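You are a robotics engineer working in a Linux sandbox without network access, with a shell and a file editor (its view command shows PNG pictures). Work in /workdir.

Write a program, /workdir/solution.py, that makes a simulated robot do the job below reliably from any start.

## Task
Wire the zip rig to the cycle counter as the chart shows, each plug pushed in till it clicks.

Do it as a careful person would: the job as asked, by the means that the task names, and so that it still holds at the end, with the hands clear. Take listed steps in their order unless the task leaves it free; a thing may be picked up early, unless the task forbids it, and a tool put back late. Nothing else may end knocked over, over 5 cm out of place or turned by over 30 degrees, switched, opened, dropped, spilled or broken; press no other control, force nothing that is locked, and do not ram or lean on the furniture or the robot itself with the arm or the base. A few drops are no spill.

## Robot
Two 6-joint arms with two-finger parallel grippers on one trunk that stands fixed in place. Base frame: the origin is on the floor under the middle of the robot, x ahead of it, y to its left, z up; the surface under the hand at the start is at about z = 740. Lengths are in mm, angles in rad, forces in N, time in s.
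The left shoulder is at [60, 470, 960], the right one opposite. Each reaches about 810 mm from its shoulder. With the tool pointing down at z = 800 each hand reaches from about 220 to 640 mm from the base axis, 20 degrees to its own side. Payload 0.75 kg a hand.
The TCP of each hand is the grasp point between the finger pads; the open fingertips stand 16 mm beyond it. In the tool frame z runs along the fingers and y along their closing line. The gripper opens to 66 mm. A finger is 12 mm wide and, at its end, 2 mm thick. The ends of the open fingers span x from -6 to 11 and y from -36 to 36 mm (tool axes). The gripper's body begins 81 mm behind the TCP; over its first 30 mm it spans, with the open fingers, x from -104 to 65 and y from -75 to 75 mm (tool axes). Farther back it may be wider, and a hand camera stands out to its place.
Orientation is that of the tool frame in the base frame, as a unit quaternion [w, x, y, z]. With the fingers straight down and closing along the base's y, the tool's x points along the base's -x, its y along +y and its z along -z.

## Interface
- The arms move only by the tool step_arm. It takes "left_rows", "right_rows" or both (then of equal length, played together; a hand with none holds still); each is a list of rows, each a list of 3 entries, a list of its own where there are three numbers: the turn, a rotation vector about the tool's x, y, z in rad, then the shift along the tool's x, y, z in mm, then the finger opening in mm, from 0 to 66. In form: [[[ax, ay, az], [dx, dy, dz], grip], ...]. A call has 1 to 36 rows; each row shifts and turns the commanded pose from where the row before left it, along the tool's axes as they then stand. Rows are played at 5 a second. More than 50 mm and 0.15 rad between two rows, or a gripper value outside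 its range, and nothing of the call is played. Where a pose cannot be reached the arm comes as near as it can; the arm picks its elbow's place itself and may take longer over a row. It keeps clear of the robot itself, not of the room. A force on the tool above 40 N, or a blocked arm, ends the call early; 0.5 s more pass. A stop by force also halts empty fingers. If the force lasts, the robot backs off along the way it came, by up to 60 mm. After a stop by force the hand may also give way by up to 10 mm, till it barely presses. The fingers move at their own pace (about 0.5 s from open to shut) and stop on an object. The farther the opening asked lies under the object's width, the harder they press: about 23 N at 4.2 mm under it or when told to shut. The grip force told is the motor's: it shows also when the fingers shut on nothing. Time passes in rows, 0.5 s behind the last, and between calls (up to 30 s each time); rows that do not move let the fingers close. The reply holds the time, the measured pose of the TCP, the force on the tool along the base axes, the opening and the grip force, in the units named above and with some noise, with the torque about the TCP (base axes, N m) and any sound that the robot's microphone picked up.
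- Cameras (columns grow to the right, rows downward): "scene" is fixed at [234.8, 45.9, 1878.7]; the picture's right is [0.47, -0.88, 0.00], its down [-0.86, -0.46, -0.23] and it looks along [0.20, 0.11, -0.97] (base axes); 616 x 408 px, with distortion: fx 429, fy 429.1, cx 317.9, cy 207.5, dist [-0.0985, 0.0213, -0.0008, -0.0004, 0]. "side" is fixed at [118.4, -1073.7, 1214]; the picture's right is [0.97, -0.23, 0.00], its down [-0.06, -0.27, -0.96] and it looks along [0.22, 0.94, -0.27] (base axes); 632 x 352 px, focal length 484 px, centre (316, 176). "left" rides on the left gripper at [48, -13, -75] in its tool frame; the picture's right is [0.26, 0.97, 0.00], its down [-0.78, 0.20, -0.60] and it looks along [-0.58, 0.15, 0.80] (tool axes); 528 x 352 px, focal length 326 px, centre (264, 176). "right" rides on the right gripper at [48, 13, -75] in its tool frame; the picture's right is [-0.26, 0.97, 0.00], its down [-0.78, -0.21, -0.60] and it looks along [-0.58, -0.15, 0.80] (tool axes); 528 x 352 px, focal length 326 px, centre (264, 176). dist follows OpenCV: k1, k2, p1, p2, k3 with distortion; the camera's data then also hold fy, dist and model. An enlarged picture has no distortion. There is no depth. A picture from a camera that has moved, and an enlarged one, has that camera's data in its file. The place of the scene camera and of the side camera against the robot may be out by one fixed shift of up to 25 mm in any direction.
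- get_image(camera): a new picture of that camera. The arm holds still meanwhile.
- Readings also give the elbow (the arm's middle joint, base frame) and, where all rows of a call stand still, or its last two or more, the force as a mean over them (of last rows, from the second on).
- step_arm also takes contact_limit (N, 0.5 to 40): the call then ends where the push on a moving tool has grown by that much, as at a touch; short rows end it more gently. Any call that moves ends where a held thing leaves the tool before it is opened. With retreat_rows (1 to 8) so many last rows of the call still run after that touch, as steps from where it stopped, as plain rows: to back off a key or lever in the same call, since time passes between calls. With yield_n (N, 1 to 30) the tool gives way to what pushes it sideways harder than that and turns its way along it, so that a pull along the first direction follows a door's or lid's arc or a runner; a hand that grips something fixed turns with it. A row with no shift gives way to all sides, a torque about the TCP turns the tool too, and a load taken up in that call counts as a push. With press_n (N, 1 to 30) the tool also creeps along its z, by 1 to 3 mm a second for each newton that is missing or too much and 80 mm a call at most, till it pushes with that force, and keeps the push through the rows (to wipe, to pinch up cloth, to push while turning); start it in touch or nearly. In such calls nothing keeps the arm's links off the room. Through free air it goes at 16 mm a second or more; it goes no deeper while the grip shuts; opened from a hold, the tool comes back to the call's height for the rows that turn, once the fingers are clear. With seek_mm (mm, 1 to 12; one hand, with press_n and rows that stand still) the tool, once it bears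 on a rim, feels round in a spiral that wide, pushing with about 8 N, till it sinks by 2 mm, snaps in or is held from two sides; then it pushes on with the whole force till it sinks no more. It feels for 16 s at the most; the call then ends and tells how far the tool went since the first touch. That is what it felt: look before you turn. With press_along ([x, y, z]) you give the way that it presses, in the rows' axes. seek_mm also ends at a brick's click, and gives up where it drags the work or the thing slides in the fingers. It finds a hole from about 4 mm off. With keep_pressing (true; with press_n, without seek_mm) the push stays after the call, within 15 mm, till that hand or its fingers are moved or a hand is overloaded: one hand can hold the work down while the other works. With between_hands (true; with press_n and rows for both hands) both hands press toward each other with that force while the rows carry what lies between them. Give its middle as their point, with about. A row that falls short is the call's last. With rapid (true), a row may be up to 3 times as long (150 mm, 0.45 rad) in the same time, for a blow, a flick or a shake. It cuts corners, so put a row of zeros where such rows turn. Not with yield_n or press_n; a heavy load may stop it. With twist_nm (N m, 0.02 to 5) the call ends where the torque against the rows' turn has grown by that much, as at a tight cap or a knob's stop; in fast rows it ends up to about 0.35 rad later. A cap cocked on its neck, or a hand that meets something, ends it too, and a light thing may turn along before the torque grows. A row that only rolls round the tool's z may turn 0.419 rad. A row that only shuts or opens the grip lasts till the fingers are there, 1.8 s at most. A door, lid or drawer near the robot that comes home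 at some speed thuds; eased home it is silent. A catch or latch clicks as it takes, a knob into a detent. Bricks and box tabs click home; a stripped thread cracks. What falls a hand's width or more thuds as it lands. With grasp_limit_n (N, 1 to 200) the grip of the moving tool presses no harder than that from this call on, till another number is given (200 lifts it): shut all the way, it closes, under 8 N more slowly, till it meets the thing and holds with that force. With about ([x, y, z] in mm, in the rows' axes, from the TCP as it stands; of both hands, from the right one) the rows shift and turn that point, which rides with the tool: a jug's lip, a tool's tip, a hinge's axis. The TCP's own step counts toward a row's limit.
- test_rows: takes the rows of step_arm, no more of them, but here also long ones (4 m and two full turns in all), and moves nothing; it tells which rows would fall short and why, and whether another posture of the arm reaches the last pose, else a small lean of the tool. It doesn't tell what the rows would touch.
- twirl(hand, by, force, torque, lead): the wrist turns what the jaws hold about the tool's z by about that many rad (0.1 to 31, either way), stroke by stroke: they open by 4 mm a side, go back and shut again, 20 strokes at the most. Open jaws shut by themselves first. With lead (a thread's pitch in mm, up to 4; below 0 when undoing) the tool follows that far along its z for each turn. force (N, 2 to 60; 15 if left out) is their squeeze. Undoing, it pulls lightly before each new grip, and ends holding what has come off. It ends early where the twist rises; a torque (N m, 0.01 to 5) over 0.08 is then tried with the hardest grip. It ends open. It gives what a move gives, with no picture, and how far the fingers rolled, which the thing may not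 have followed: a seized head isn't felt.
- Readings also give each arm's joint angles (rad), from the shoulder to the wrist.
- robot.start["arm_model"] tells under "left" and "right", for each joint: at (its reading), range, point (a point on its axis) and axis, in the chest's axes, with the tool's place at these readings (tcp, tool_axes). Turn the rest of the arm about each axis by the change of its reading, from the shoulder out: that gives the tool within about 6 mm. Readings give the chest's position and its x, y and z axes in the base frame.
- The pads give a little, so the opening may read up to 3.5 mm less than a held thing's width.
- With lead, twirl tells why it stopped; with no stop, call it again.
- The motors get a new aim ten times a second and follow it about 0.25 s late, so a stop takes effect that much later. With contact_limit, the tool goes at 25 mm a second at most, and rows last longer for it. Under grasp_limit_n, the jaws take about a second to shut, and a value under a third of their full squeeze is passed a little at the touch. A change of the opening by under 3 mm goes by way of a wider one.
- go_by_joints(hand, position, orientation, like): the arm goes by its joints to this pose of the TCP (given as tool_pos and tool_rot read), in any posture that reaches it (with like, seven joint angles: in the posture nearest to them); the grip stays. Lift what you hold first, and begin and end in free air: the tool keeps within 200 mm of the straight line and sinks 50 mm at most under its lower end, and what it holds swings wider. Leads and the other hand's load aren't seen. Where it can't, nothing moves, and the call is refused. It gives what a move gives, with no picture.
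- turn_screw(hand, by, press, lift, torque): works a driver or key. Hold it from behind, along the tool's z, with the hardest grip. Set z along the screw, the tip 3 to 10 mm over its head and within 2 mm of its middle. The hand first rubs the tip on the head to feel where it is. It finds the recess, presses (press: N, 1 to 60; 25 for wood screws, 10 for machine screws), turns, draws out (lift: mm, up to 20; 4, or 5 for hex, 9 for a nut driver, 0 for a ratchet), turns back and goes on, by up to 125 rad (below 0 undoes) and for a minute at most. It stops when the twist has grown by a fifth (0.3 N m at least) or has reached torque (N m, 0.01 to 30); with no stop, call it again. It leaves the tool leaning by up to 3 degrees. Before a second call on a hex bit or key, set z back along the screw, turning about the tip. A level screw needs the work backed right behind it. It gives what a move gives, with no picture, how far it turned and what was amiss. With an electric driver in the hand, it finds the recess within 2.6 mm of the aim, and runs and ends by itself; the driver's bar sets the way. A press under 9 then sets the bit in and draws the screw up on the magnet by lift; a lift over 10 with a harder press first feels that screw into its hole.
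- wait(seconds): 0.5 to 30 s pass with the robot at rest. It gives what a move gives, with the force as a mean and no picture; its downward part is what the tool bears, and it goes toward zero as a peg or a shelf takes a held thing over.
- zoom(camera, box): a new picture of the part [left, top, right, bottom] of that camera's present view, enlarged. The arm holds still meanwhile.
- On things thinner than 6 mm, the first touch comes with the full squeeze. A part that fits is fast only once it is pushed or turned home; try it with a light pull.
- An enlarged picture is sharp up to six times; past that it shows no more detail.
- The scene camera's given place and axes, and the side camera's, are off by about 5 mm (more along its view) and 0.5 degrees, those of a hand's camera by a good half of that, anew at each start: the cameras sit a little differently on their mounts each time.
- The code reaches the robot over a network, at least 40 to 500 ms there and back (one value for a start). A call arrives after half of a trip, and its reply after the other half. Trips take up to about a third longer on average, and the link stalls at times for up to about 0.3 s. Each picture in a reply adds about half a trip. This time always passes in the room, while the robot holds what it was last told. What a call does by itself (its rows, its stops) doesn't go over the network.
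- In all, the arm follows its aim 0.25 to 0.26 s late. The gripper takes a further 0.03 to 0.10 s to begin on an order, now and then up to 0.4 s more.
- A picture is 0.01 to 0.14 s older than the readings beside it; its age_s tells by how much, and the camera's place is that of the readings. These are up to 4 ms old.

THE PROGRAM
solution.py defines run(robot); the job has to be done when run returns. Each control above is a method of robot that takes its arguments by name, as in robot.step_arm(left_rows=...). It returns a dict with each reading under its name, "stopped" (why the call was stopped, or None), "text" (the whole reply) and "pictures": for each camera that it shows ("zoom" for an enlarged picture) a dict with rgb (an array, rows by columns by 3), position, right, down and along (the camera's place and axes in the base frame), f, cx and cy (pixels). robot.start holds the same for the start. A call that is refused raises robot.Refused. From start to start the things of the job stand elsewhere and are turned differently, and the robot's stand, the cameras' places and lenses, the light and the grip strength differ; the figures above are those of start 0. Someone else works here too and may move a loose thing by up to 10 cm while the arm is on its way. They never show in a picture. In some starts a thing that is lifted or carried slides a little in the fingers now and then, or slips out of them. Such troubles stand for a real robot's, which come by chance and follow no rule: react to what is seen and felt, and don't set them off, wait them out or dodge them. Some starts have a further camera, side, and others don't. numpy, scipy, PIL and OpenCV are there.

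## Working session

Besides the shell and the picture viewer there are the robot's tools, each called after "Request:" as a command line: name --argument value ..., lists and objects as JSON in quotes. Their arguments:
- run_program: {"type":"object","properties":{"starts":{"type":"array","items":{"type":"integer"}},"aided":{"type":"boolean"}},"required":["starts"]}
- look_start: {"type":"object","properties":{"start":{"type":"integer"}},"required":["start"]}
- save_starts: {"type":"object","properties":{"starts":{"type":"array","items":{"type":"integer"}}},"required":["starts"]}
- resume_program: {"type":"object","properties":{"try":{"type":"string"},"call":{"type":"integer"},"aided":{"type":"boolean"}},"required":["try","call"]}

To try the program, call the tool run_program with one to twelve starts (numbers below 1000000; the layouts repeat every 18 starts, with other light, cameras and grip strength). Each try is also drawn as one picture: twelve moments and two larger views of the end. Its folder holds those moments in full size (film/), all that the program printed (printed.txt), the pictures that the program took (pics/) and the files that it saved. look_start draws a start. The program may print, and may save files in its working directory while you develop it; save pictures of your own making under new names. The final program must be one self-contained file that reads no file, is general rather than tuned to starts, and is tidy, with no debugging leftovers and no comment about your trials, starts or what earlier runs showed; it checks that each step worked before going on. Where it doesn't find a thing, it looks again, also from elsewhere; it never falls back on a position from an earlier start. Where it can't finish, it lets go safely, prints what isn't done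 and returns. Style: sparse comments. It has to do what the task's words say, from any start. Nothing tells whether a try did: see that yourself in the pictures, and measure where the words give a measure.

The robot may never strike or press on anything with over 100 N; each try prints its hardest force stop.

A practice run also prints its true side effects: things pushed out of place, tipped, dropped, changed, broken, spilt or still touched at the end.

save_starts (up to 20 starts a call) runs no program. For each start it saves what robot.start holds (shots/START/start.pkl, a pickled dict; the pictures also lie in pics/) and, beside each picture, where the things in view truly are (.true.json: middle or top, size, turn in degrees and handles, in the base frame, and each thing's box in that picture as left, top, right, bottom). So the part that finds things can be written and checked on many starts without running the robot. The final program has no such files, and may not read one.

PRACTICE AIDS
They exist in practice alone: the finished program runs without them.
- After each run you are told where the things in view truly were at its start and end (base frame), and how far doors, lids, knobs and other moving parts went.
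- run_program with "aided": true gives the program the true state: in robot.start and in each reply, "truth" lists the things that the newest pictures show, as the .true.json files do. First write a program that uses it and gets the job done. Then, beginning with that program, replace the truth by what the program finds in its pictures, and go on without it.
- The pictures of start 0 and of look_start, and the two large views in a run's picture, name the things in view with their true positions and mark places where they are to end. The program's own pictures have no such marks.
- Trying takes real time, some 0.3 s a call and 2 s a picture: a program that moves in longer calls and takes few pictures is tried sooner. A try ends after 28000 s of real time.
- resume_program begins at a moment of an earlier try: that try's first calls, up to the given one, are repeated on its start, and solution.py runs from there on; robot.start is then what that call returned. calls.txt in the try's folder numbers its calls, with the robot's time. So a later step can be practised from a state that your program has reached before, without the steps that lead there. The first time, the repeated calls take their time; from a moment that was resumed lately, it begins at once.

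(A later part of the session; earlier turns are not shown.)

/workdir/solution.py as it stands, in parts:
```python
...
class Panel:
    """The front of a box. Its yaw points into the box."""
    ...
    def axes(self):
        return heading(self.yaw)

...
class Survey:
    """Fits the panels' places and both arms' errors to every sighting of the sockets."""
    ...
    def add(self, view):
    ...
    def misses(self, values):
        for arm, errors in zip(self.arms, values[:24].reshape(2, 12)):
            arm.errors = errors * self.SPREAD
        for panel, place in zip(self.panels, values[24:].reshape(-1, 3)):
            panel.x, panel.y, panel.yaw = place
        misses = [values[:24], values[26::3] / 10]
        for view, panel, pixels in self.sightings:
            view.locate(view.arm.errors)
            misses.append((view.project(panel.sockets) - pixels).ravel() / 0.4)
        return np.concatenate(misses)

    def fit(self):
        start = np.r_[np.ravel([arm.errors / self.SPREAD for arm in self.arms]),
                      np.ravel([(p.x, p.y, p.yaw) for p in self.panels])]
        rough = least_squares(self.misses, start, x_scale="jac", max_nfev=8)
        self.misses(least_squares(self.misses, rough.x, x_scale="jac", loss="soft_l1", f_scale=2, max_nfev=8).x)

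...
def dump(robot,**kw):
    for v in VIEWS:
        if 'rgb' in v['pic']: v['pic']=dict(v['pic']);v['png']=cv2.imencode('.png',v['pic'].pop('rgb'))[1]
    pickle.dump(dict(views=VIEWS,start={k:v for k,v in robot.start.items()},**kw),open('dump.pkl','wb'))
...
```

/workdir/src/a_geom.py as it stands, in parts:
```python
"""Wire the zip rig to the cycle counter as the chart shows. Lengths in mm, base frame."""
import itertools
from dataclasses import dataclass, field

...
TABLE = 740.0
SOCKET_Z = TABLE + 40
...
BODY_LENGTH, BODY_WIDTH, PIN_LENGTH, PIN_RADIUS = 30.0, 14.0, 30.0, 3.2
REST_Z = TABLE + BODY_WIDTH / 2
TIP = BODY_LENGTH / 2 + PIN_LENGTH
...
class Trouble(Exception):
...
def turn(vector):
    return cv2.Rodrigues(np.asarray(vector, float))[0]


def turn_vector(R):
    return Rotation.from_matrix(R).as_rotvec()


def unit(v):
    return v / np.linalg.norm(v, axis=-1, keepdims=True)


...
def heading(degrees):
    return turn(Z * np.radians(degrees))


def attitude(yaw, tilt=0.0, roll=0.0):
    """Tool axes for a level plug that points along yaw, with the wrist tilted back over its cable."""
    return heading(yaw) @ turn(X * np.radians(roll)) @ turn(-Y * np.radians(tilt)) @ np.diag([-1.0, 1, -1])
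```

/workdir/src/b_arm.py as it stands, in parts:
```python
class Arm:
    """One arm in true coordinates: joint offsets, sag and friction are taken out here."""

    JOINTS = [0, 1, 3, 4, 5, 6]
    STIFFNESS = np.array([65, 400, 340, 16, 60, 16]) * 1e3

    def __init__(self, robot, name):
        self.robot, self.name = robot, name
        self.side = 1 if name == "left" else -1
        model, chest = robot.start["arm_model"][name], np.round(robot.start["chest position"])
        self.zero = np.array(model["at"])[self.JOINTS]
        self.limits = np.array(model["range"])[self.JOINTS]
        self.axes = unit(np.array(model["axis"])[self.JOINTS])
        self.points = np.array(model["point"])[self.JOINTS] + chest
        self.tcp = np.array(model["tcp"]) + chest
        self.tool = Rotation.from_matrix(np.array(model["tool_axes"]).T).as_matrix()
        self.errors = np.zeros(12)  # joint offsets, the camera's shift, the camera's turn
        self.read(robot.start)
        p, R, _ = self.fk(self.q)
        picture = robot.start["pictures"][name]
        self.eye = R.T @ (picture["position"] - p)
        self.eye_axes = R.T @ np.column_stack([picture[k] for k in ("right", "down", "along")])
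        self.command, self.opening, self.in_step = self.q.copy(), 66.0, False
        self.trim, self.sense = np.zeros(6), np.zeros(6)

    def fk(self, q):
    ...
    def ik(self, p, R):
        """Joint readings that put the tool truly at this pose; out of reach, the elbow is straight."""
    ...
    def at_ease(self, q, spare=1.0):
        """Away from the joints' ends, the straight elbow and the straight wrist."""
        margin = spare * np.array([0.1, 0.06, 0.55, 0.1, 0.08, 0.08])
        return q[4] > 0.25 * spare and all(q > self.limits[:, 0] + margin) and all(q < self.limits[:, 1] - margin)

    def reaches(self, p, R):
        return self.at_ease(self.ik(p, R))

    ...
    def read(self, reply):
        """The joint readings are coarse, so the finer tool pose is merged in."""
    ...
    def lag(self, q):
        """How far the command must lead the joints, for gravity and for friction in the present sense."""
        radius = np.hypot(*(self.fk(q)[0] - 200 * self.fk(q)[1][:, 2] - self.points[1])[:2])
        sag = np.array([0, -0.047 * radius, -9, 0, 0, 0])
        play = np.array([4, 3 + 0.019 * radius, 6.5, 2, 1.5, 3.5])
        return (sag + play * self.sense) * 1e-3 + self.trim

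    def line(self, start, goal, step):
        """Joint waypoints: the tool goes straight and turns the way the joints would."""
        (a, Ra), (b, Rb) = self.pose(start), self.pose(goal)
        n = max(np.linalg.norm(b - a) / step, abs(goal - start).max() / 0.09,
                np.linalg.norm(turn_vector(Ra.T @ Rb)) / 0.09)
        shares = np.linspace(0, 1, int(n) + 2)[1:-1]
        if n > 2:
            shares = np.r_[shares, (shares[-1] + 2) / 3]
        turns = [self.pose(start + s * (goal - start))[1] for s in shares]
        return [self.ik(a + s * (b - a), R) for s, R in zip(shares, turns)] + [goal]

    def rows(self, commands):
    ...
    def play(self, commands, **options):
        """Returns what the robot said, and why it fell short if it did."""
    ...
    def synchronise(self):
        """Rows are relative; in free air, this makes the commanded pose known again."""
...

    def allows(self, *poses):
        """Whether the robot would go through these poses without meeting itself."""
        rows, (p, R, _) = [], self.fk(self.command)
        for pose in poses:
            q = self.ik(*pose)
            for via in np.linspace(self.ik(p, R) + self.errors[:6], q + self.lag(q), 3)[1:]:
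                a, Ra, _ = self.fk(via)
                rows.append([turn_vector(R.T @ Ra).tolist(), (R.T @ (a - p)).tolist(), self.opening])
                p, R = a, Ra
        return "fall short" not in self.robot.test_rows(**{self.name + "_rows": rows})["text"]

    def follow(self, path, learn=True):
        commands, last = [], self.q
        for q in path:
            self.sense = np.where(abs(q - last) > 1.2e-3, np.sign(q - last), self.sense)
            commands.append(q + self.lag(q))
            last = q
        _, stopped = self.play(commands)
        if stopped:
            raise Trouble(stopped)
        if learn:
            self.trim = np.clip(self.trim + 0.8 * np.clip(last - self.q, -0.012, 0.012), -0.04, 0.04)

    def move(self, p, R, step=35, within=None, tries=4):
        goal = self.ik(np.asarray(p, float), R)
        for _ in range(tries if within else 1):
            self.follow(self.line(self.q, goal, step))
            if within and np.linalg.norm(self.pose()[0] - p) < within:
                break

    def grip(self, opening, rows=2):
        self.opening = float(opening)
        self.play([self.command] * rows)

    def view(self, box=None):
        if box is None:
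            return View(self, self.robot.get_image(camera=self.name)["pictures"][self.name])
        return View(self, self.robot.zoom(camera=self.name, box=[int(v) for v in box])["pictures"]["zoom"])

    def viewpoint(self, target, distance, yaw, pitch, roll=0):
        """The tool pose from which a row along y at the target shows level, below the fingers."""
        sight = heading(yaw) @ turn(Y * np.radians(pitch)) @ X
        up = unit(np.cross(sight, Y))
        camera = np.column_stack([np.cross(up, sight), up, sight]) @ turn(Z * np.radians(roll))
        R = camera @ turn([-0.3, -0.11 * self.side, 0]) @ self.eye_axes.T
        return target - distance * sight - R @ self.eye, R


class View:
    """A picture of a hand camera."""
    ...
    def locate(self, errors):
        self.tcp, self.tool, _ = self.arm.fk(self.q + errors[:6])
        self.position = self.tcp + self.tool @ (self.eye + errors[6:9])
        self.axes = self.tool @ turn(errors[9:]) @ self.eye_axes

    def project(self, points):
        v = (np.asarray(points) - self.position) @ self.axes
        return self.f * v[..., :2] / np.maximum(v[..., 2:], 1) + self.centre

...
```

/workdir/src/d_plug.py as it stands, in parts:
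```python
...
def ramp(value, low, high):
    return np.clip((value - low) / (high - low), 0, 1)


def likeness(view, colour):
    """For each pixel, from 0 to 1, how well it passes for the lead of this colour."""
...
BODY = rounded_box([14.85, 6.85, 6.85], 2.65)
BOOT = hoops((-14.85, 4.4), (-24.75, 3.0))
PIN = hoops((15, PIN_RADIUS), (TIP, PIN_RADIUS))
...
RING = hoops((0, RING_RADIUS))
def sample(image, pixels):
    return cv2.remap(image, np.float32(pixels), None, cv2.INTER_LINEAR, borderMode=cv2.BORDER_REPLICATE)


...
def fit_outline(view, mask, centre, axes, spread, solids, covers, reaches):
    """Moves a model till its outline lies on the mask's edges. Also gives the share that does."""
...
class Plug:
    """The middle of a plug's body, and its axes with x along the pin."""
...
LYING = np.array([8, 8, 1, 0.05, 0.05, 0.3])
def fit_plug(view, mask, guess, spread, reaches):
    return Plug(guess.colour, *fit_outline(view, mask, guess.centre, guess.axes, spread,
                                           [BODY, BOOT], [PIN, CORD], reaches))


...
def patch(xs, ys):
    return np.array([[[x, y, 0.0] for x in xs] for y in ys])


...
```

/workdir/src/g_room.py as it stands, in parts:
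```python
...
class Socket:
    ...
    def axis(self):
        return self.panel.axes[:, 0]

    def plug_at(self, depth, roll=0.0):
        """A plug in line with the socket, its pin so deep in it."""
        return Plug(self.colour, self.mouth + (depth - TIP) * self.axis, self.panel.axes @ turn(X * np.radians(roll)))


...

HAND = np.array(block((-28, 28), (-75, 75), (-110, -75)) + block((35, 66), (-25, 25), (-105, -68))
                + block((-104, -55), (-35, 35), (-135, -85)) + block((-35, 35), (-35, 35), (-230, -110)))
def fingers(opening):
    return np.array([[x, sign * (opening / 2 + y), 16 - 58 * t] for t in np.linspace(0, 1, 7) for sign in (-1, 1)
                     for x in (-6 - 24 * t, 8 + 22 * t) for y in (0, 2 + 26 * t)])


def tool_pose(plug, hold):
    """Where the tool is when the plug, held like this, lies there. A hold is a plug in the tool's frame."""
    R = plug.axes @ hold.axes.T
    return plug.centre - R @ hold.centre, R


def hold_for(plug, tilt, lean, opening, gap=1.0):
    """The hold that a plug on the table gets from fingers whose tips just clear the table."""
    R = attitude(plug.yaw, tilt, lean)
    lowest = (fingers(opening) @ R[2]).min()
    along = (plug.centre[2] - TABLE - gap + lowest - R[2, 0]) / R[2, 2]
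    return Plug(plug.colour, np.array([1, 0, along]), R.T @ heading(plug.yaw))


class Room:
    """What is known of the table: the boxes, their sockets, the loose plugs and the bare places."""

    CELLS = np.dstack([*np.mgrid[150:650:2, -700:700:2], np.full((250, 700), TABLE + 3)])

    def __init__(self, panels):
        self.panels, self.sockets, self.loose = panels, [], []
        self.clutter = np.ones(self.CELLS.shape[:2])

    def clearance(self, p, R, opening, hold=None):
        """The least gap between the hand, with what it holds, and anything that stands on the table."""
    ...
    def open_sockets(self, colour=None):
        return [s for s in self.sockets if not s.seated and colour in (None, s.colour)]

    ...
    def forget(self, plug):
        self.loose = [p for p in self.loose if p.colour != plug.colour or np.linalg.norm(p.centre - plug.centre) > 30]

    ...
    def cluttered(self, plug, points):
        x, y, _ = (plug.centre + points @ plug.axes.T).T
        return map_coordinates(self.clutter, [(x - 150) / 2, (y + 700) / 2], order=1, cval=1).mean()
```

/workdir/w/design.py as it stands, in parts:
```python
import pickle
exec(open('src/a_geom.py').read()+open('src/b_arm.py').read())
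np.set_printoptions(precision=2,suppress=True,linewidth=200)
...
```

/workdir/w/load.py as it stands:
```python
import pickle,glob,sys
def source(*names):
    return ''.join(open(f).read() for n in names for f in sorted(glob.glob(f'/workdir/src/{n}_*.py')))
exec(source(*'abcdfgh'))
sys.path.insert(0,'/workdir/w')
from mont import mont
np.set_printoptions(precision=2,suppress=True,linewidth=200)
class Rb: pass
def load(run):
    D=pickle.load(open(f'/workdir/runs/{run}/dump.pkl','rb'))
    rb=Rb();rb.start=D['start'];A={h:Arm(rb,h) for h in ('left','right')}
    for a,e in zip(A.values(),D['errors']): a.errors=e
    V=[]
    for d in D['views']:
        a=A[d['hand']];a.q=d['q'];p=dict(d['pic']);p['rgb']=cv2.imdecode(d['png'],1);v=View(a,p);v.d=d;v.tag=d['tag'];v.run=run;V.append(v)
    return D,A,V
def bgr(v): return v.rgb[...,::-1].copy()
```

```bash
cd /workdir; python3 - <<'E'
s=open('src/b_arm.py').read()
a=s.index("    def allows(");b=s.index("    def follow(")
s=s[:a]+'''    def allows(self, path):
        """Whether the robot would follow this path without meeting itself."""
        rows, (p, R, _) = [], self.fk(self.command)
        for q in path[::-1][::1 + len(path) // 36][::-1]:
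            a, Ra, _ = self.fk(q + self.lag(q))
            rows.append([turn_vector(R.T @ Ra).tolist(), (R.T @ (a - p)).tolist(), self.opening])
            p, R = a, Ra
        return "fall short" not in self.robot.test_rows(**{self.name + "_rows": rows})["text"]

'''+s[b:]
a=s.index("    def view(");b=s.index("    def viewpoint(")
s=s[:a]+'''    def view(self):
        return View(self, self.robot.get_image(camera=self.name)["pictures"][self.name])

    def close_view(self, points):
        """An enlarged picture round these points."""
        whole = View(self, {**self.robot.start["pictures"][self.name]}, (self.eye, self.eye_axes))
        pixels, size = whole.project(points), np.array(whole.rgb.shape[1::-1])
        half = size * np.clip(((np.ptp(pixels, axis=0) + 50) / size).max(), 0.3, 1) / 2
        middle = np.clip((pixels.min(axis=0) + pixels.max(axis=0)) / 2, half, size - half)
        box = [int(v) for v in np.r_[middle - half, middle + half]]
        return View(self, self.robot.zoom(camera=self.name, box=box)["pictures"]["zoom"])

'''+s[b:]
s=s.replace('''        whole = View(self, {**self.robot.start["pictures"][self.name]}, (self.eye, self.eye_axes))
''','''        whole = copy.copy(self.first_view)
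        whole.q = self.q
        whole.locate(self.errors)
''')
s=s.replace('''        p, R, _ = self.fk(self.q)
        picture = robot.start["pictures"][name]
        self.eye = R.T @ (picture["position"] - p)
        self.eye_axes = R.T @ np.column_stack([picture[k] for k in ("right", "down", "along")])
''','''        self.first_view = View(self, robot.start["pictures"][name])
        self.eye, self.eye_axes = self.first_view.eye, self.first_view.eye_axes
''')
s=s.replace('''    def line(self, start''','''    def give(self, q, point, force):
        """How far the joints bend under this force at this point."""
        p, _, J = self.fk(q + self.errors[:6])
        return J.T @ np.r_[force, np.cross(point - p, force)] / self.STIFFNESS

    def line(self, start''')
s=s.replace("np.array([65, 400, 340, 16, 60, 16]) * 1e3","np.array([65, 400, 340, 16, 56, 16]) * 1e3")
open('src/b_arm.py','w').write(s)
s=open('src/a_geom.py').read()
s=s.replace("import itertools\nfrom dataclasses import dataclass, field","import copy\nimport itertools\nfrom dataclasses import dataclass")
open('src/a_geom.py','w').write(s)
s=open('src/g_room.py').read()
a=s.index("def hold_for");b=s.index("class Room")
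s=s[:a]+'''def hold_for(colour, tilt, lean):
    """The hold that a plug on the table gets from fingers whose tips just clear the table."""
    R = attitude(0, tilt, lean)
    along = (BODY_WIDTH / 2 - 1 + (fingers(OPENING) @ R[2]).min() - R[2, 0]) / R[2, 2]
    return Plug(colour, np.array([1, 0, along]), R.T)


def in_room(hold, p, R):
    return Plug(hold.colour, p + R @ hold.centre, R @ hold.axes, hold.score)


def in_tool(plug, p, R):
    return Plug(plug.colour, R.T @ (plug.centre - p), R.T @ plug.axes, plug.score)


def levelled(plug):
    return Plug(plug.colour, np.r_[plug.centre[:2], np.clip(plug.centre[2], REST_Z, REST_Z + 8)], heading(plug.yaw))


'''+s[b:]
s=s.replace("HAND = np.array(","OPENING = 23.0\nHAND = np.array(")
open('src/g_room.py','w').write(s)
E
cat > src/j_job.py <<'E'


class Job:
    BACK_OFF = 36.0
    STAND_OFF = -24.0
    HELD = np.array([5, 1, 5, 0.03, 0.2, 0.03])

    def __init__(self, robot):
        self.arms = self.left, self.right = Arm(robot, "left"), Arm(robot, "right")
        self.survey = Survey(self.arms)
        self.room = Room(self.survey.panels)
        self.out = None

    # Moving about

    def park(self, arm):
        arm.opening = 66.0
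        p, R = np.array([280.0, 420 * arm.side, 1010]), attitude(0)
        if arm.pose()[0][2] < 900:
            self.travel(arm, p, R)
        else:
            arm.move(p, R, step=45)
        arm.synchronise()

    def use(self, arm):
        """Only one arm is over the table at a time."""
        if self.out not in (None, arm):
            self.park(self.out)
        if not arm.in_step:
            self.park(arm)
        self.out = arm

    def route(self, arm, p, R, hold=None, then=()):
        """A way to this pose over whatever stands on the table, or None."""
        a, Ra = arm.pose()
        least = min(4, self.room.clearance(a, Ra, arm.opening, hold) - 1)
        drawn_in = min([panel.x for panel in self.room.panels], default=500) - 120
        for height, far in itertools.product((815, 860, 930), (1000, drawn_in)):
            up, over = (np.maximum(v, [-1000, -1000, height]) for v in (a, p))
            leave, arrive = (np.r_[np.clip(v[0], 280, far) if v[2] < 900 else v[0], v[1:]] for v in (up, over))
            path = [arm.q]
            for via in ((up, Ra), (leave, Ra), (arrive, R), (over, R), (p, R)):
                goal = arm.ik(*via)
                if abs(goal - path[-1]).max() > 2e-3:
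                    path += arm.line(path[-1], goal, 25 if hold else 40)
            if (all(arm.at_ease(q, 0.4) and self.room.clearance(*arm.pose(q), arm.opening, hold) > least for q in path[1:])
                    and arm.allows(path + [arm.ik(*pose) for pose in then])):
                return path[1:] or path
        return None

    def travel(self, arm, p, R, hold=None):
        path = self.route(arm, p, R, hold)
        if path is None:
            raise Trouble(f"the {arm.name} hand has no clear way")
        arm.follow(path)

    def visit(self, arm, poses):
        """A picture from the first of these poses that the arm gets to, or None."""
        self.use(arm)
        arm.opening = 66.0
        for p, R in poses:
            if arm.reaches(p, R) and p[2] > 810 and (path := self.route(arm, p, R)):
                arm.follow(path)
                return arm.view()
        return None

    # Looking

    def sight_sockets(self, arm, target, distance, inward, pitch, roll):
        view = self.visit(arm, [arm.viewpoint(np.array(target), distance, -inward * arm.side, pitch, roll * arm.side)])
        return view is not None and self.survey.add(view)

    def find_panels(self):
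        panels = self.survey.panels
        for pitch, y in itertools.product((27, 40), (335, 25, 260, 100, 410, -50, 180, -130)):
            if len(panels) < 2 and not any(abs(panel.y - y) < 130 for panel in panels):
                self.sight_sockets(self.left, (570, y, SOCKET_Z), 350, 0, pitch, 0)
        if len(panels) != 2:
            raise Trouble("the two rows of sockets weren't found")
        panels.sort(key=lambda panel: -panel.y)

    def calibrate(self, arm):
        counter, rig = self.survey.panels
        if arm is self.left:
            for angles in ((-25, 35, 0), (15, 25, 12)):
                self.sight_sockets(arm, counter.middle, 250, *angles)
        for way in ((340, 0, 25, 0), (340, 15, 40, 12), (340, 30, 45, 0), (340, 30, 17, -12), (250, 45, 17, 0),
                    (250, 45, 40, -12), (250, 15, 25, -12), (250, 0, 17, 12), (300, -25, 35, 0)):
            self.sight_sockets(arm, rig.middle, *way)

    def overlook(self, arm, x, y, twist=0):
        """Notes what lies round this place on the table."""
        sight = unit(np.array([0, 0, 16]) - arm.eye)
        target = np.array([max(x, 285), y, TABLE])
        turns = [attitude(twist - yaw * arm.side, tilt) for yaw in (15, 45) for tilt in (-22, -8, 8)]
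        view = self.visit(arm, [(target - R @ (arm.eye + distance * sight), R) for R in turns for distance in (350, 290)])
        if view:
            self.room.note(view)

    def sweep(self, arm, x, twist=0):
        for y in range(140, 620, 110) if arm is self.left else range(-30, -500, -110):
            self.overlook(arm, x, y, twist)

    # Planning

    def roll_for(self, arm, hold, socket):
        """The roll about the pin with which this hand best pushes the plug home, and a cost; or None."""
        options = []
        for roll in -arm.side * np.array([-10, 0, 10, 18, 25, 30, 35]):
            poses = [tool_pose(socket.plug_at(depth, roll), hold) for depth in (self.STAND_OFF, PIN_LENGTH + 2)]
            joints = [arm.ik(*pose) for pose in poses]
            if all(arm.at_ease(q) and abs(q[3]) < 1.3 and self.room.clearance(*pose, 20) > 1
                   for q, pose in zip(joints, poses)):
                bend = arm.give(joints[1], socket.mouth, socket.axis)
                options.append((abs(roll) / 25 + 150 * np.linalg.norm(bend) + max(0, 1 - joints[1][2]), roll))
        return min(options, default=None)

    def grips(self, plug, socket):
        """The ways to take this plug, best first: whether it must be laid down again, a cost, the arm, the hold."""
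        ways = []
        for arm, tilt, lean in itertools.product(self.arms, (30, 22, 38, 10, 0), (0, 8, -8, 15, -15, 21, -21, 27, -27)):
            hold = hold_for(plug.colour, tilt, lean)
            p, R = tool_pose(levelled(plug), hold)
            if (arm.reaches(p, R) and arm.reaches(p - self.BACK_OFF * R[:, 2], R) and (p + HAND @ R.T)[:, 0].min() > 135
                    and self.room.clearance(p, R, OPENING) > 4):
                direct = tilt > 20 and abs(lean) < 16 and self.roll_for(arm, hold_for(plug.colour, tilt, 0), socket)
                ways.append((not direct, abs(tilt - 30) / 30 + abs(lean) / 5 + (direct[0] if direct else 0), arm, hold))
        return sorted(ways, key=lambda way: way[:2])

    def free_spot(self, arm, plug, hold, socket):
        """A bare place where this hand can lay the plug, and from which it can be plugged in."""
        spots = [Plug(plug.colour, np.array([x, y, REST_Z]), heading(plug.yaw))
                 for x in np.arange(285, socket.panel.x - 95, 6) for y in plug.centre[1] + np.arange(-420, 421, 30)]
        under = patch(range(-40, 51, 5), range(-21, 22, 3))[None].reshape(-1, 3)
        spots.sort(key=lambda spot: 3000 * self.room.cluttered(spot, under) + np.linalg.norm(spot.centre - plug.centre))
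        for spot in spots:
            p, R = tool_pose(spot, hold)
            usual = hold_for(plug.colour, 30, 0)
            if arm.reaches(p, R) and arm.reaches(p + 70 * Z, R) and any(
                    all(other.reaches(*tool_pose(Plug(plug.colour, spot.centre - other.side * slack * Y, spot.axes), usual))
                        for slack in (0, 25)) for other in self.arms if self.can_plug(other, socket)):
                return spot
        raise Trouble("there is no place to lay the plug")

    def can_plug(self, arm, socket):
        return self.roll_for(arm, hold_for(socket.colour, 30, 0), socket) is not None

    # Handling

    def approach(self, plug, socket):
        """Brings a hand over the plug. Returns the arm, the hold and whether the plug must be laid down again."""
        for indirect, _, arm, hold in self.grips(plug, socket):
            self.use(arm)
            if arm.opening != OPENING:
                arm.grip(OPENING)
            p, R = tool_pose(levelled(plug), hold)
            path = self.route(arm, p - self.BACK_OFF * R[:, 2], R, then=[(p - 3 * X, R)])
            if path:
                arm.follow(path)
                return arm, hold, indirect
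        raise Trouble("no hand gets to the plug")

    def grasp(self, arm, plug, hold):
        view = arm.view()
        seen = fit_plug(view, likeness(view, plug.colour), plug, LYING * [1, 1, 2, 2, 2, 1], (8, 6, 4, 2, 1, 0.6))
        self.room.forget(plug)
        note("pre", seen.score, seen.centre, seen.centre - plug.centre, seen.yaw - plug.yaw)  # DBG
        if seen.score < 0.55:
            raise Trouble("the plug isn't where it was seen")
        p, R = tool_pose(levelled(seen), hold)
        arm.move(p - 20 * R[:, 2], R, step=10, within=1.5, tries=3)
        arm.follow(arm.line(arm.q, arm.ik(p, R), 6), learn=False)
        note("down", R.T @ (arm.pose()[0] - p), arm.force)  # DBG
        if np.linalg.norm(arm.pose()[0] - p) > 6:
            raise Trouble("the fingers didn't get down beside the plug")
        arm.grip(0, 3)
        note("width", arm.width, R.T @ (arm.pose()[0] - p))  # DBG
        if not 11 < arm.width < 15.5:
            raise Trouble("the fingers didn't close on the plug alone")
        arm.move(p + 35 * Z, R, step=12)

    def lay_down(self, arm, hold, spot):
        p, R = tool_pose(spot, hold)
        self.travel(arm, p + 25 * Z, R, hold)
        arm.follow(arm.line(arm.q, arm.ik(p + 1.5 * Z, R), 6), learn=False)
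        arm.grip(OPENING, 3)
        arm.move(p + 50 * Z, R, step=15)
        spot.score = 0.0
        self.room.loose.append(spot)

    def see_hold(self, arm, hold, socket):
        """How the plug really sits in the fingers, and how far the socket lies from where it was taken to be."""
        guess = in_room(hold, *arm.pose())
        view = arm.close_view(np.r_[guess.centre + BOOT @ guess.axes.T, socket.mouth + RING @ socket.panel.axes.T])
        mask, fits = likeness(view, hold.colour), []
        for shift, pitch in itertools.product(((0, 0, 0), (7, 0, 0), (-7, 0, 0), (0, 0, -6)), (0, 0.3, -0.3)):
            start = Plug(hold.colour, guess.centre + guess.axes @ shift, guess.axes @ turn(Y * pitch))
            fits.append(fit_plug(view, mask, start, self.HELD, (5, 3, 2, 1, 0.6, 0.6)))
            if fits[-1].score > 0.8:
                break
        plug = max(fits, key=lambda fit: fit.score)
        if plug.score < 0.5:
            raise Trouble("the plug isn't seen in the fingers")
        offset = ring_offset(view, socket.mouth, socket.panel.axes, plug)
        note("hold", plug.score, guess.axes.T @ (plug.centre - guess.centre), np.degrees(turn_vector(guess.axes.T @ plug.axes)), "ring", offset)  # DBG
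        return in_tool(plug, view.tcp, view.tool), offset

    def plug_in(self, arm, hold, socket):
        hold = Plug(hold.colour, hold.centre * [1, 1, 1], turn(Y * np.arctan2(-hold.axes[2, 0], hold.axes[0, 0])) @ turn(X * 0))
        roll = self.roll_for(arm, hold, socket)[1]
        note("roll", roll)  # DBG
        self.travel(arm, *tool_pose(socket.plug_at(self.STAND_OFF, roll), hold), hold)
        hold, offset = self.see_hold(arm, hold, socket)
        push = Push(arm, hold, socket, roll, offset)
        snapped = push.run()
        arm.grip(20, 3)
        p, R = arm.pose()
        arm.move(p - self.BACK_OFF * R[:, 2], R, step=10)
        home = socket.plug_at(push.depth(p, R), roll)
        view = arm.view()
        seen = fit_plug(view, likeness(view, socket.colour), home, np.array([6, 1, 1, 0.2, 0.05, 0.05]), (6, 4, 2, 1, 0.6))
        note("after", snapped, seen.score, seen.centre - socket.plug_at(30).centre)  # DBG
        socket.seated = True
        arm.move(p - self.BACK_OFF * R[:, 2] + 20 * Z, R)

    def recover(self, arm):
        p, R = arm.pose()
        arm.grip(OPENING, 3)
        arm.move(p + 50 * Z, R, step=15)

    def choose(self):
        """The next plug and its socket: those near the boxes first, so that no lead is drawn over a loose plug."""
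        pairs = []
        for socket in self.room.open_sockets():
            plugs = sorted(self.room.plugs(socket.colour), key=lambda plug: -plug.score)
            ends = self.room.open_sockets(socket.colour)
            plugs = sorted(plugs[:len(ends)], key=lambda plug: -plug.centre[1])
            if len(plugs) == len(ends):
                pairs.append((plugs[ends.index(socket)], socket))
            elif plugs and (plugs[0].centre[1] > 100) == (socket is ends[0]):
                pairs.append((plugs[0], socket))
        return min(pairs, default=(None, None), key=lambda pair: 60 * pair[1].tries - pair[0].centre[0]
                   + 150 * (pair[1].panel.y > 150) * (self.out is self.right) + 150 * (pair[1].panel.y < 150) * (self.out is self.left))

    def serve(self, plug, socket):
        arm = self.left if plug.centre[1] > 60 else self.right
        self.overlook(arm, plug.centre[0] - 30, plug.centre[1])
        near = [p for p in self.room.plugs(plug.colour) if np.linalg.norm(p.centre - plug.centre) < 150]
        if not near:
            raise Trouble("the plug has gone from its place")
        plug = max(near, key=lambda p: p.score)
        arm, hold, indirect = self.approach(plug, socket)
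        note("grip", arm.name, np.degrees([np.arctan2(hold.axes[2, 0], -hold.axes[0, 0]), np.arcsin(hold.axes[1, 2])]), indirect)  # DBG
        spot = indirect and self.free_spot(arm, plug, hold, socket)
        self.grasp(arm, plug, hold)
        if indirect:
            note("spot", spot.centre)  # DBG
            self.lay_down(arm, hold, spot)
            socket.tries -= 1
        else:
            self.plug_in(arm, hold, socket)

    def run(self):
        for arm in reversed(self.arms):
            self.park(arm)
        self.find_panels()
        counter, rig = self.survey.panels
        colours = ["red", "yellow", "green", "white", "orange"]
        self.room.sockets = [Socket(counter, i, str(i + 1), c) for i, c in enumerate(colours)]
        self.room.sockets += [Socket(rig, i, "rig", c) for i, c in enumerate(["yellow", "white", "red", "orange", "green"])]
        for arm in self.arms:
            self.calibrate(arm)
            self.sweep(arm, 285)
        note([(p.colour, p.centre, round(p.yaw), round(p.score, 2)) for p in self.room.loose], self.survey.panels)  # DBG
        for _ in range(20):
            if not self.room.open_sockets():
                break
            plug, socket = self.choose()
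            if plug is None:
                for arm in self.arms:
                    self.sweep(arm, 350)
                continue
            socket.tries += 1
            note("==", socket.name, socket.colour, plug.centre, socket.mouth)  # DBG
            try:
                self.serve(plug, socket)
            except Trouble as trouble:
                print(f"{socket.colour} lead, socket {socket.name}: {trouble}")
                self.recover(self.out)
        self.park(self.out)
E
python3 - <<'E'
s=open('/workdir/src/j_job.py').read()
s=s.replace("""        hold = Plug(hold.colour, hold.centre * [1, 1, 1], turn(Y * np.arctan2(-hold.axes[2, 0], hold.axes[0, 0])) @ turn(X * 0))
""","""        hold = squared(hold)
""").replace("[None].reshape(-1, 3)",".reshape(-1, 3)")
open('/workdir/src/j_job.py','w').write(s)
s=open('/workdir/src/g_room.py').read()
s=s.replace('''def in_room(''','''def squared(hold):
    """The pads turn a plug till its sides lie flat on them."""
    along = unit(hold.axes[:, 0] * [1, 0, 1])
    return Plug(hold.colour, hold.centre, np.column_stack([along, Y, np.cross(along, Y)]))


def in_room(''')
open('/workdir/src/g_room.py','w').write(s)
E
cat >> src/d_plug.py <<'E'


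def ring_offset(view, mouth, axes, plug):
    """How far, along its panel, a socket's pale ring lies from where it is expected; none if it isn't clear."""
    red = np.float32(view.rgb[..., 0])
    dark, pale = np.percentile(sample(red, view.project(mouth + patch(range(-13, 14), range(-13, 14))[..., ::-1] @ axes.T)), [25, 85])
    covers = [(plug.centre + solid @ plug.axes.T - mouth) @ axes for solid in (PIN, BODY)]
    seen, _, score = fit_outline(view, ramp((red - dark) / (pale - dark + 1), 0.35, 0.65), mouth, axes,
                                 np.array([0.05, 3, 3, 1e-3, 1e-3, 1e-3]), [RING], covers, (3, 2, 1, 0.6))
    return (seen - mouth) * (score > 0.35)
E
cat > src/h_push.py <<'E'


class Push:
    """Guides a held plug along a socket's axis. The arm is soft, so the command leads by what the push bends it."""

    def __init__(self, arm, hold, socket, roll, offset):
        self.arm, self.hold, self.socket, self.roll, self.offset = arm, hold, socket, roll, offset
        self.force = 0.0

    def pose(self, depth):
        p, R = tool_pose(self.socket.plug_at(depth, self.roll), self.hold)
        return p + self.offset, R

    def depth(self, p, R):
        return (p + R @ self.hold.centre - self.socket.mouth) @ self.socket.axis + TIP

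    def step(self, depth, force, rows=2):
        arm = self.arm
        q = arm.ik(*self.pose(depth))
        command = q + arm.lag(q) + arm.give(q, self.socket.mouth, force * self.socket.axis)
        text, stopped = arm.play(np.linspace(arm.command, command, rows + 1)[1:])
        self.force = force
        now = self.depth(*arm.pose())
        p, R = self.pose(now)
        note("  aim %.1f f %.0f -> %.1f" % (depth, force, now), "off", arm.pose()[0] - p, np.degrees(turn_vector(arm.pose()[1] @ R.T)), "F", arm.force, "w", arm.width, stopped or "")  # DBG
        if stopped:
            raise Trouble(stopped)
        return now, "snap" in text

    def run(self):
        arm = self.arm
        arm.move(*self.pose(-12), step=5, within=0.7, tries=2)
        arm.move(*self.pose(-3), step=3, within=0.5, tries=3)
        note("  ready", arm.pose()[0] - self.pose(-3)[0], arm.force, arm.q)  # DBG
        way = np.sign(arm.ik(*self.pose(20)) - arm.ik(*self.pose(10)))
        arm.sense = way
        now, snapped = self.step(5, 0, 4)
        force = 0
        for _ in range(25):
            arm.trim += 0.5 * (arm.ik(*self.pose(now)) - arm.q)
            before = now
            now, snapped = self.step(min(now + 3, 30), force)
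            if snapped or force >= 24 and now - before < 0.3:
                break
            if now - before < 2:
                force = min(force + 2, 24)
        if snapped:
            now, _ = self.step(30, force)
        arm.sense[:] = 0
        self.step(now, 0, 4)
        return snapped
E
cat > src/x_dbg.py <<'E'


import pickle,time,traceback
np.set_printoptions(precision=1,suppress=True,linewidth=170)
SPY=[]
def note(*a): print('[%d]'%SPY[0].n,*[round(float(x),2) if isinstance(x,(float,np.floating)) else x for x in a])
class Spy:
    def __init__(s,robot):
        s.robot=robot;s.start=robot.start;s.Refused=robot.Refused;s.truth=robot.start.get('truth');s.n=0;s.t=0;s.last=robot.start;SPY[:]=[s]
    def __getattr__(s,name):
        f=getattr(s.robot,name)
        def g(**kw):
            r=f(**kw);s.n+=1;s.last=r;s.t=r.get('time_s',s.t)
            if name=='step_arm':
                ex=[l for l in r['text'].split('\n') if not l.startswith(('left_','right_','chest','time_s','left joints','right joints'))]
                if ex: print('   [%d] >>'%s.n,' | '.join(ex))
            if r.get('truth'): s.truth=r['truth']
            return r
        return g
    def plugs(s,c=None): return [(t['name'][:-5],np.array(t['centre']),(t['yaw']+270)%360-180,t['tilt']) for t in (s.truth or []) if t['name'].endswith('plug') and c in (None,t['name'][:-5])]
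VIEWS=[]
def _wrap(name):
    f=getattr(Arm,name)
    def g(self,*a):
        v=f(self,*a);r=self.robot.last
        import sys
        fr=sys._getframe(1);tag=fr.f_code.co_name
        if tag=='visit': tag=fr.f_back.f_code.co_name
        loc={k:dict(vars(x)) for k,x in fr.f_locals.items() if isinstance(x,Plug)}
        if 'socket' in fr.f_locals: loc['mouth']=fr.f_locals['socket'].mouth
        pic=dict(list(r['pictures'].values())[0]);png=cv2.imencode('.png',pic.pop('rgb'))[1]
        VIEWS.append(dict(n=self.robot.n,hand=self.name,q=v.q,pic=pic,png=png,truth=self.robot.plugs(),errors=self.errors.copy(),tag=tag,width=self.width,loc=loc))
        return v
    setattr(Arm,name,g)
_wrap('view');_wrap('close_view')
def run(robot):
    robot=Spy(robot);job=Job(robot)
    try: job.run()
    except Exception: traceback.print_exc(file=__import__('sys').stdout)
    print('seated',[s.seated for s in job.room.sockets],'cpu',time.process_time())
    pickle.dump(dict(views=VIEWS,start=dict(robot.start),errors=[a.errors for a in job.arms],panels=[(p.x,p.y,p.yaw) for p in job.survey.panels],clutter=job.room.clutter),open('dump.pkl','wb'))
E
cat > mk.sh <<'E'
cd /workdir; cat src/[a-j]_*.py src/x_dbg.py > solution.py; python3 -m py_compile solution.py
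E
mv src/e1*.py dev/; sh mk.sh; sed -i "s/source(\*'abcdfgh')/source(*'abcdfghj')/" w/load.py
cat > w/t3.py <<'E'
exec(open('/workdir/w/load.py').read())
import time
D,A,V=load('018_start6')
rb=Rb();rb.start=D['start'];J=Job(rb)
for a,e in zip(J.arms,D['errors']): a.errors=e
J.survey.panels+=[Panel(*p) for p in D['panels']]
C,G=J.survey.panels
S=[Socket(C,i,'c','red') for i in range(5)]+[Socket(G,i,'g','red') for i in range(5)]
for s in S: print(s.mouth,[[J.roll_for(a,hold_for('red',t,0),s) and np.round(J.roll_for(a,hold_for('red',t,0),s),1).tolist() for t in (22,30,38)] for a in J.arms])
for c,y,s in (((520,459),90,S[0]),((528,-200),-90,S[5]),((200,300),90,S[2]),((235,-300),-90,S[8])):
    t=time.time();p=Plug('red',np.r_[c,747.],heading(y));W=J.grips(p,s)
    print(c,time.time()-t,[(w[0],round(w[1],1),w[2].name,np.degrees([np.arctan2(w[3].axes[2,0],-w[3].axes[0,0]),np.arcsin(w[3].axes[1,2])]).round().tolist()) for w in W[:6]])
    t=time.time();print(J.free_spot(W[0][2],p,W[0][3],s).centre,time.time()-t)
print(squared(hold_for('red',30,0)).axes-hold_for('red',30,0).axes,hold_for('red',30,0).centre,hold_for('red',30,15).centre,hold_for('red',0,21).centre)
E
python3 w/t3.py
```

```text
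[580.89 415.87 780.  ] [[[0.6, 0.0], [1.0, 10.0], None], [None, None, None]]
[580.14 370.88 780.  ] [[[0.6, 0.0], [1.1, 10.0], None], [None, None, None]]
[579.39 325.88 780.  ] [[[0.7, 0.0], [0.6, 0.0], None], [None, None, None]]
[578.64 280.89 780.  ] [[[0.8, 0.0], [0.8, 0.0], None], [None, None, None]]
[577.89 235.9  780.  ] [[[1.0, 0.0], [0.9, 0.0], [0.8, 0.0]], [None, None, None]]
[574.4  106.05 780.  ] [[[1.4, 0.0], [1.3, 0.0], [1.2, 0.0]], [None, None, None]]
[573.66  61.05 780.  ] [[[1.9, -10.0], [1.6, 0.0], [1.4, 0.0]], [None, [3.1, 35.0], [2.9, 30.0]]]
[572.92  16.06 780.  ] [[[2.3, -18.0], [2.1, -18.0], [1.8, 0.0]], [[2.7, 30.0], [2.5, 25.0], [2.3, 18.0]]]
[572.18 -28.93 780.  ] [[[2.8, -30.0], [2.6, -25.0], [2.4, -18.0]], [[2.3, 18.0], [2.0, 10.0], [1.8, 0.0]]]
[571.43 -73.93 780.  ] [[None, None, [3.0, -35.0]], [[1.8, 0.0], [1.5, 0.0], [1.4, 0.0]]]
(520, 459) 0.059819698333740234 [(False, np.float64(2.4), 'left', [22.0, -8.0]), (False, np.float64(3.8), 'left', [22.0, -15.0]), (False, np.float64(4.0), 'left', [30.0, -15.0]), (True, 0.7, 'left', [10.0, 0.0]), (True, 1.0, 'left', [0.0, 0.0]), (True, 2.3, 'left', [10.0, -8.0])]
[483. 459. 747.] 0.03980875015258789
(528, -200) 0.055135250091552734 [(True, 0.3, 'right', [22.0, 0.0]), (True, 0.7, 'right', [10.0, 0.0]), (True, 1.0, 'right', [0.0, 0.0]), (True, 1.6, 'right', [30.0, 8.0]), (True, 1.9, 'right', [22.0, 8.0]), (True, 2.3, 'right', [10.0, 8.0])]
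[405. -80. 747.] 1.5891451835632324
(200, 300) 0.06156802177429199 [(False, np.float64(2.6), 'left', [22.0, 8.0]), (False, np.float64(3.6), 'left', [30.0, 15.0]), (False, np.float64(4.0), 'left', [22.0, 15.0]), (True, 2.3, 'left', [10.0, 8.0]), (True, 2.6, 'left', [0.0, 8.0]), (True, 3.3, 'left', [38.0, 15.0])]
[285. 300. 747.] 0.04060816764831543
(235, -300) 0.09231686592102051 [(False, np.float64(2.0), 'right', [30.0, 0.0]), (False, np.float64(2.0), 'right', [38.0, 0.0]), (False, np.float64(2.5), 'right', [22.0, 0.0]), (False, np.float64(3.6), 'right', [30.0, -8.0]), (False, np.float64(3.6), 'right', [38.0, -8.0]), (False, np.float64(4.1), 'right', [22.0, -8.0])]
[ 285. -300.  747.] 0.04600024223327637
[[0. 0. 0.]
 [0. 0. 0.]
 [0. 0. 0.]] [ 1.    0.   13.11] [ 1.    0.   17.05] [ 1.    0.   14.76]
```

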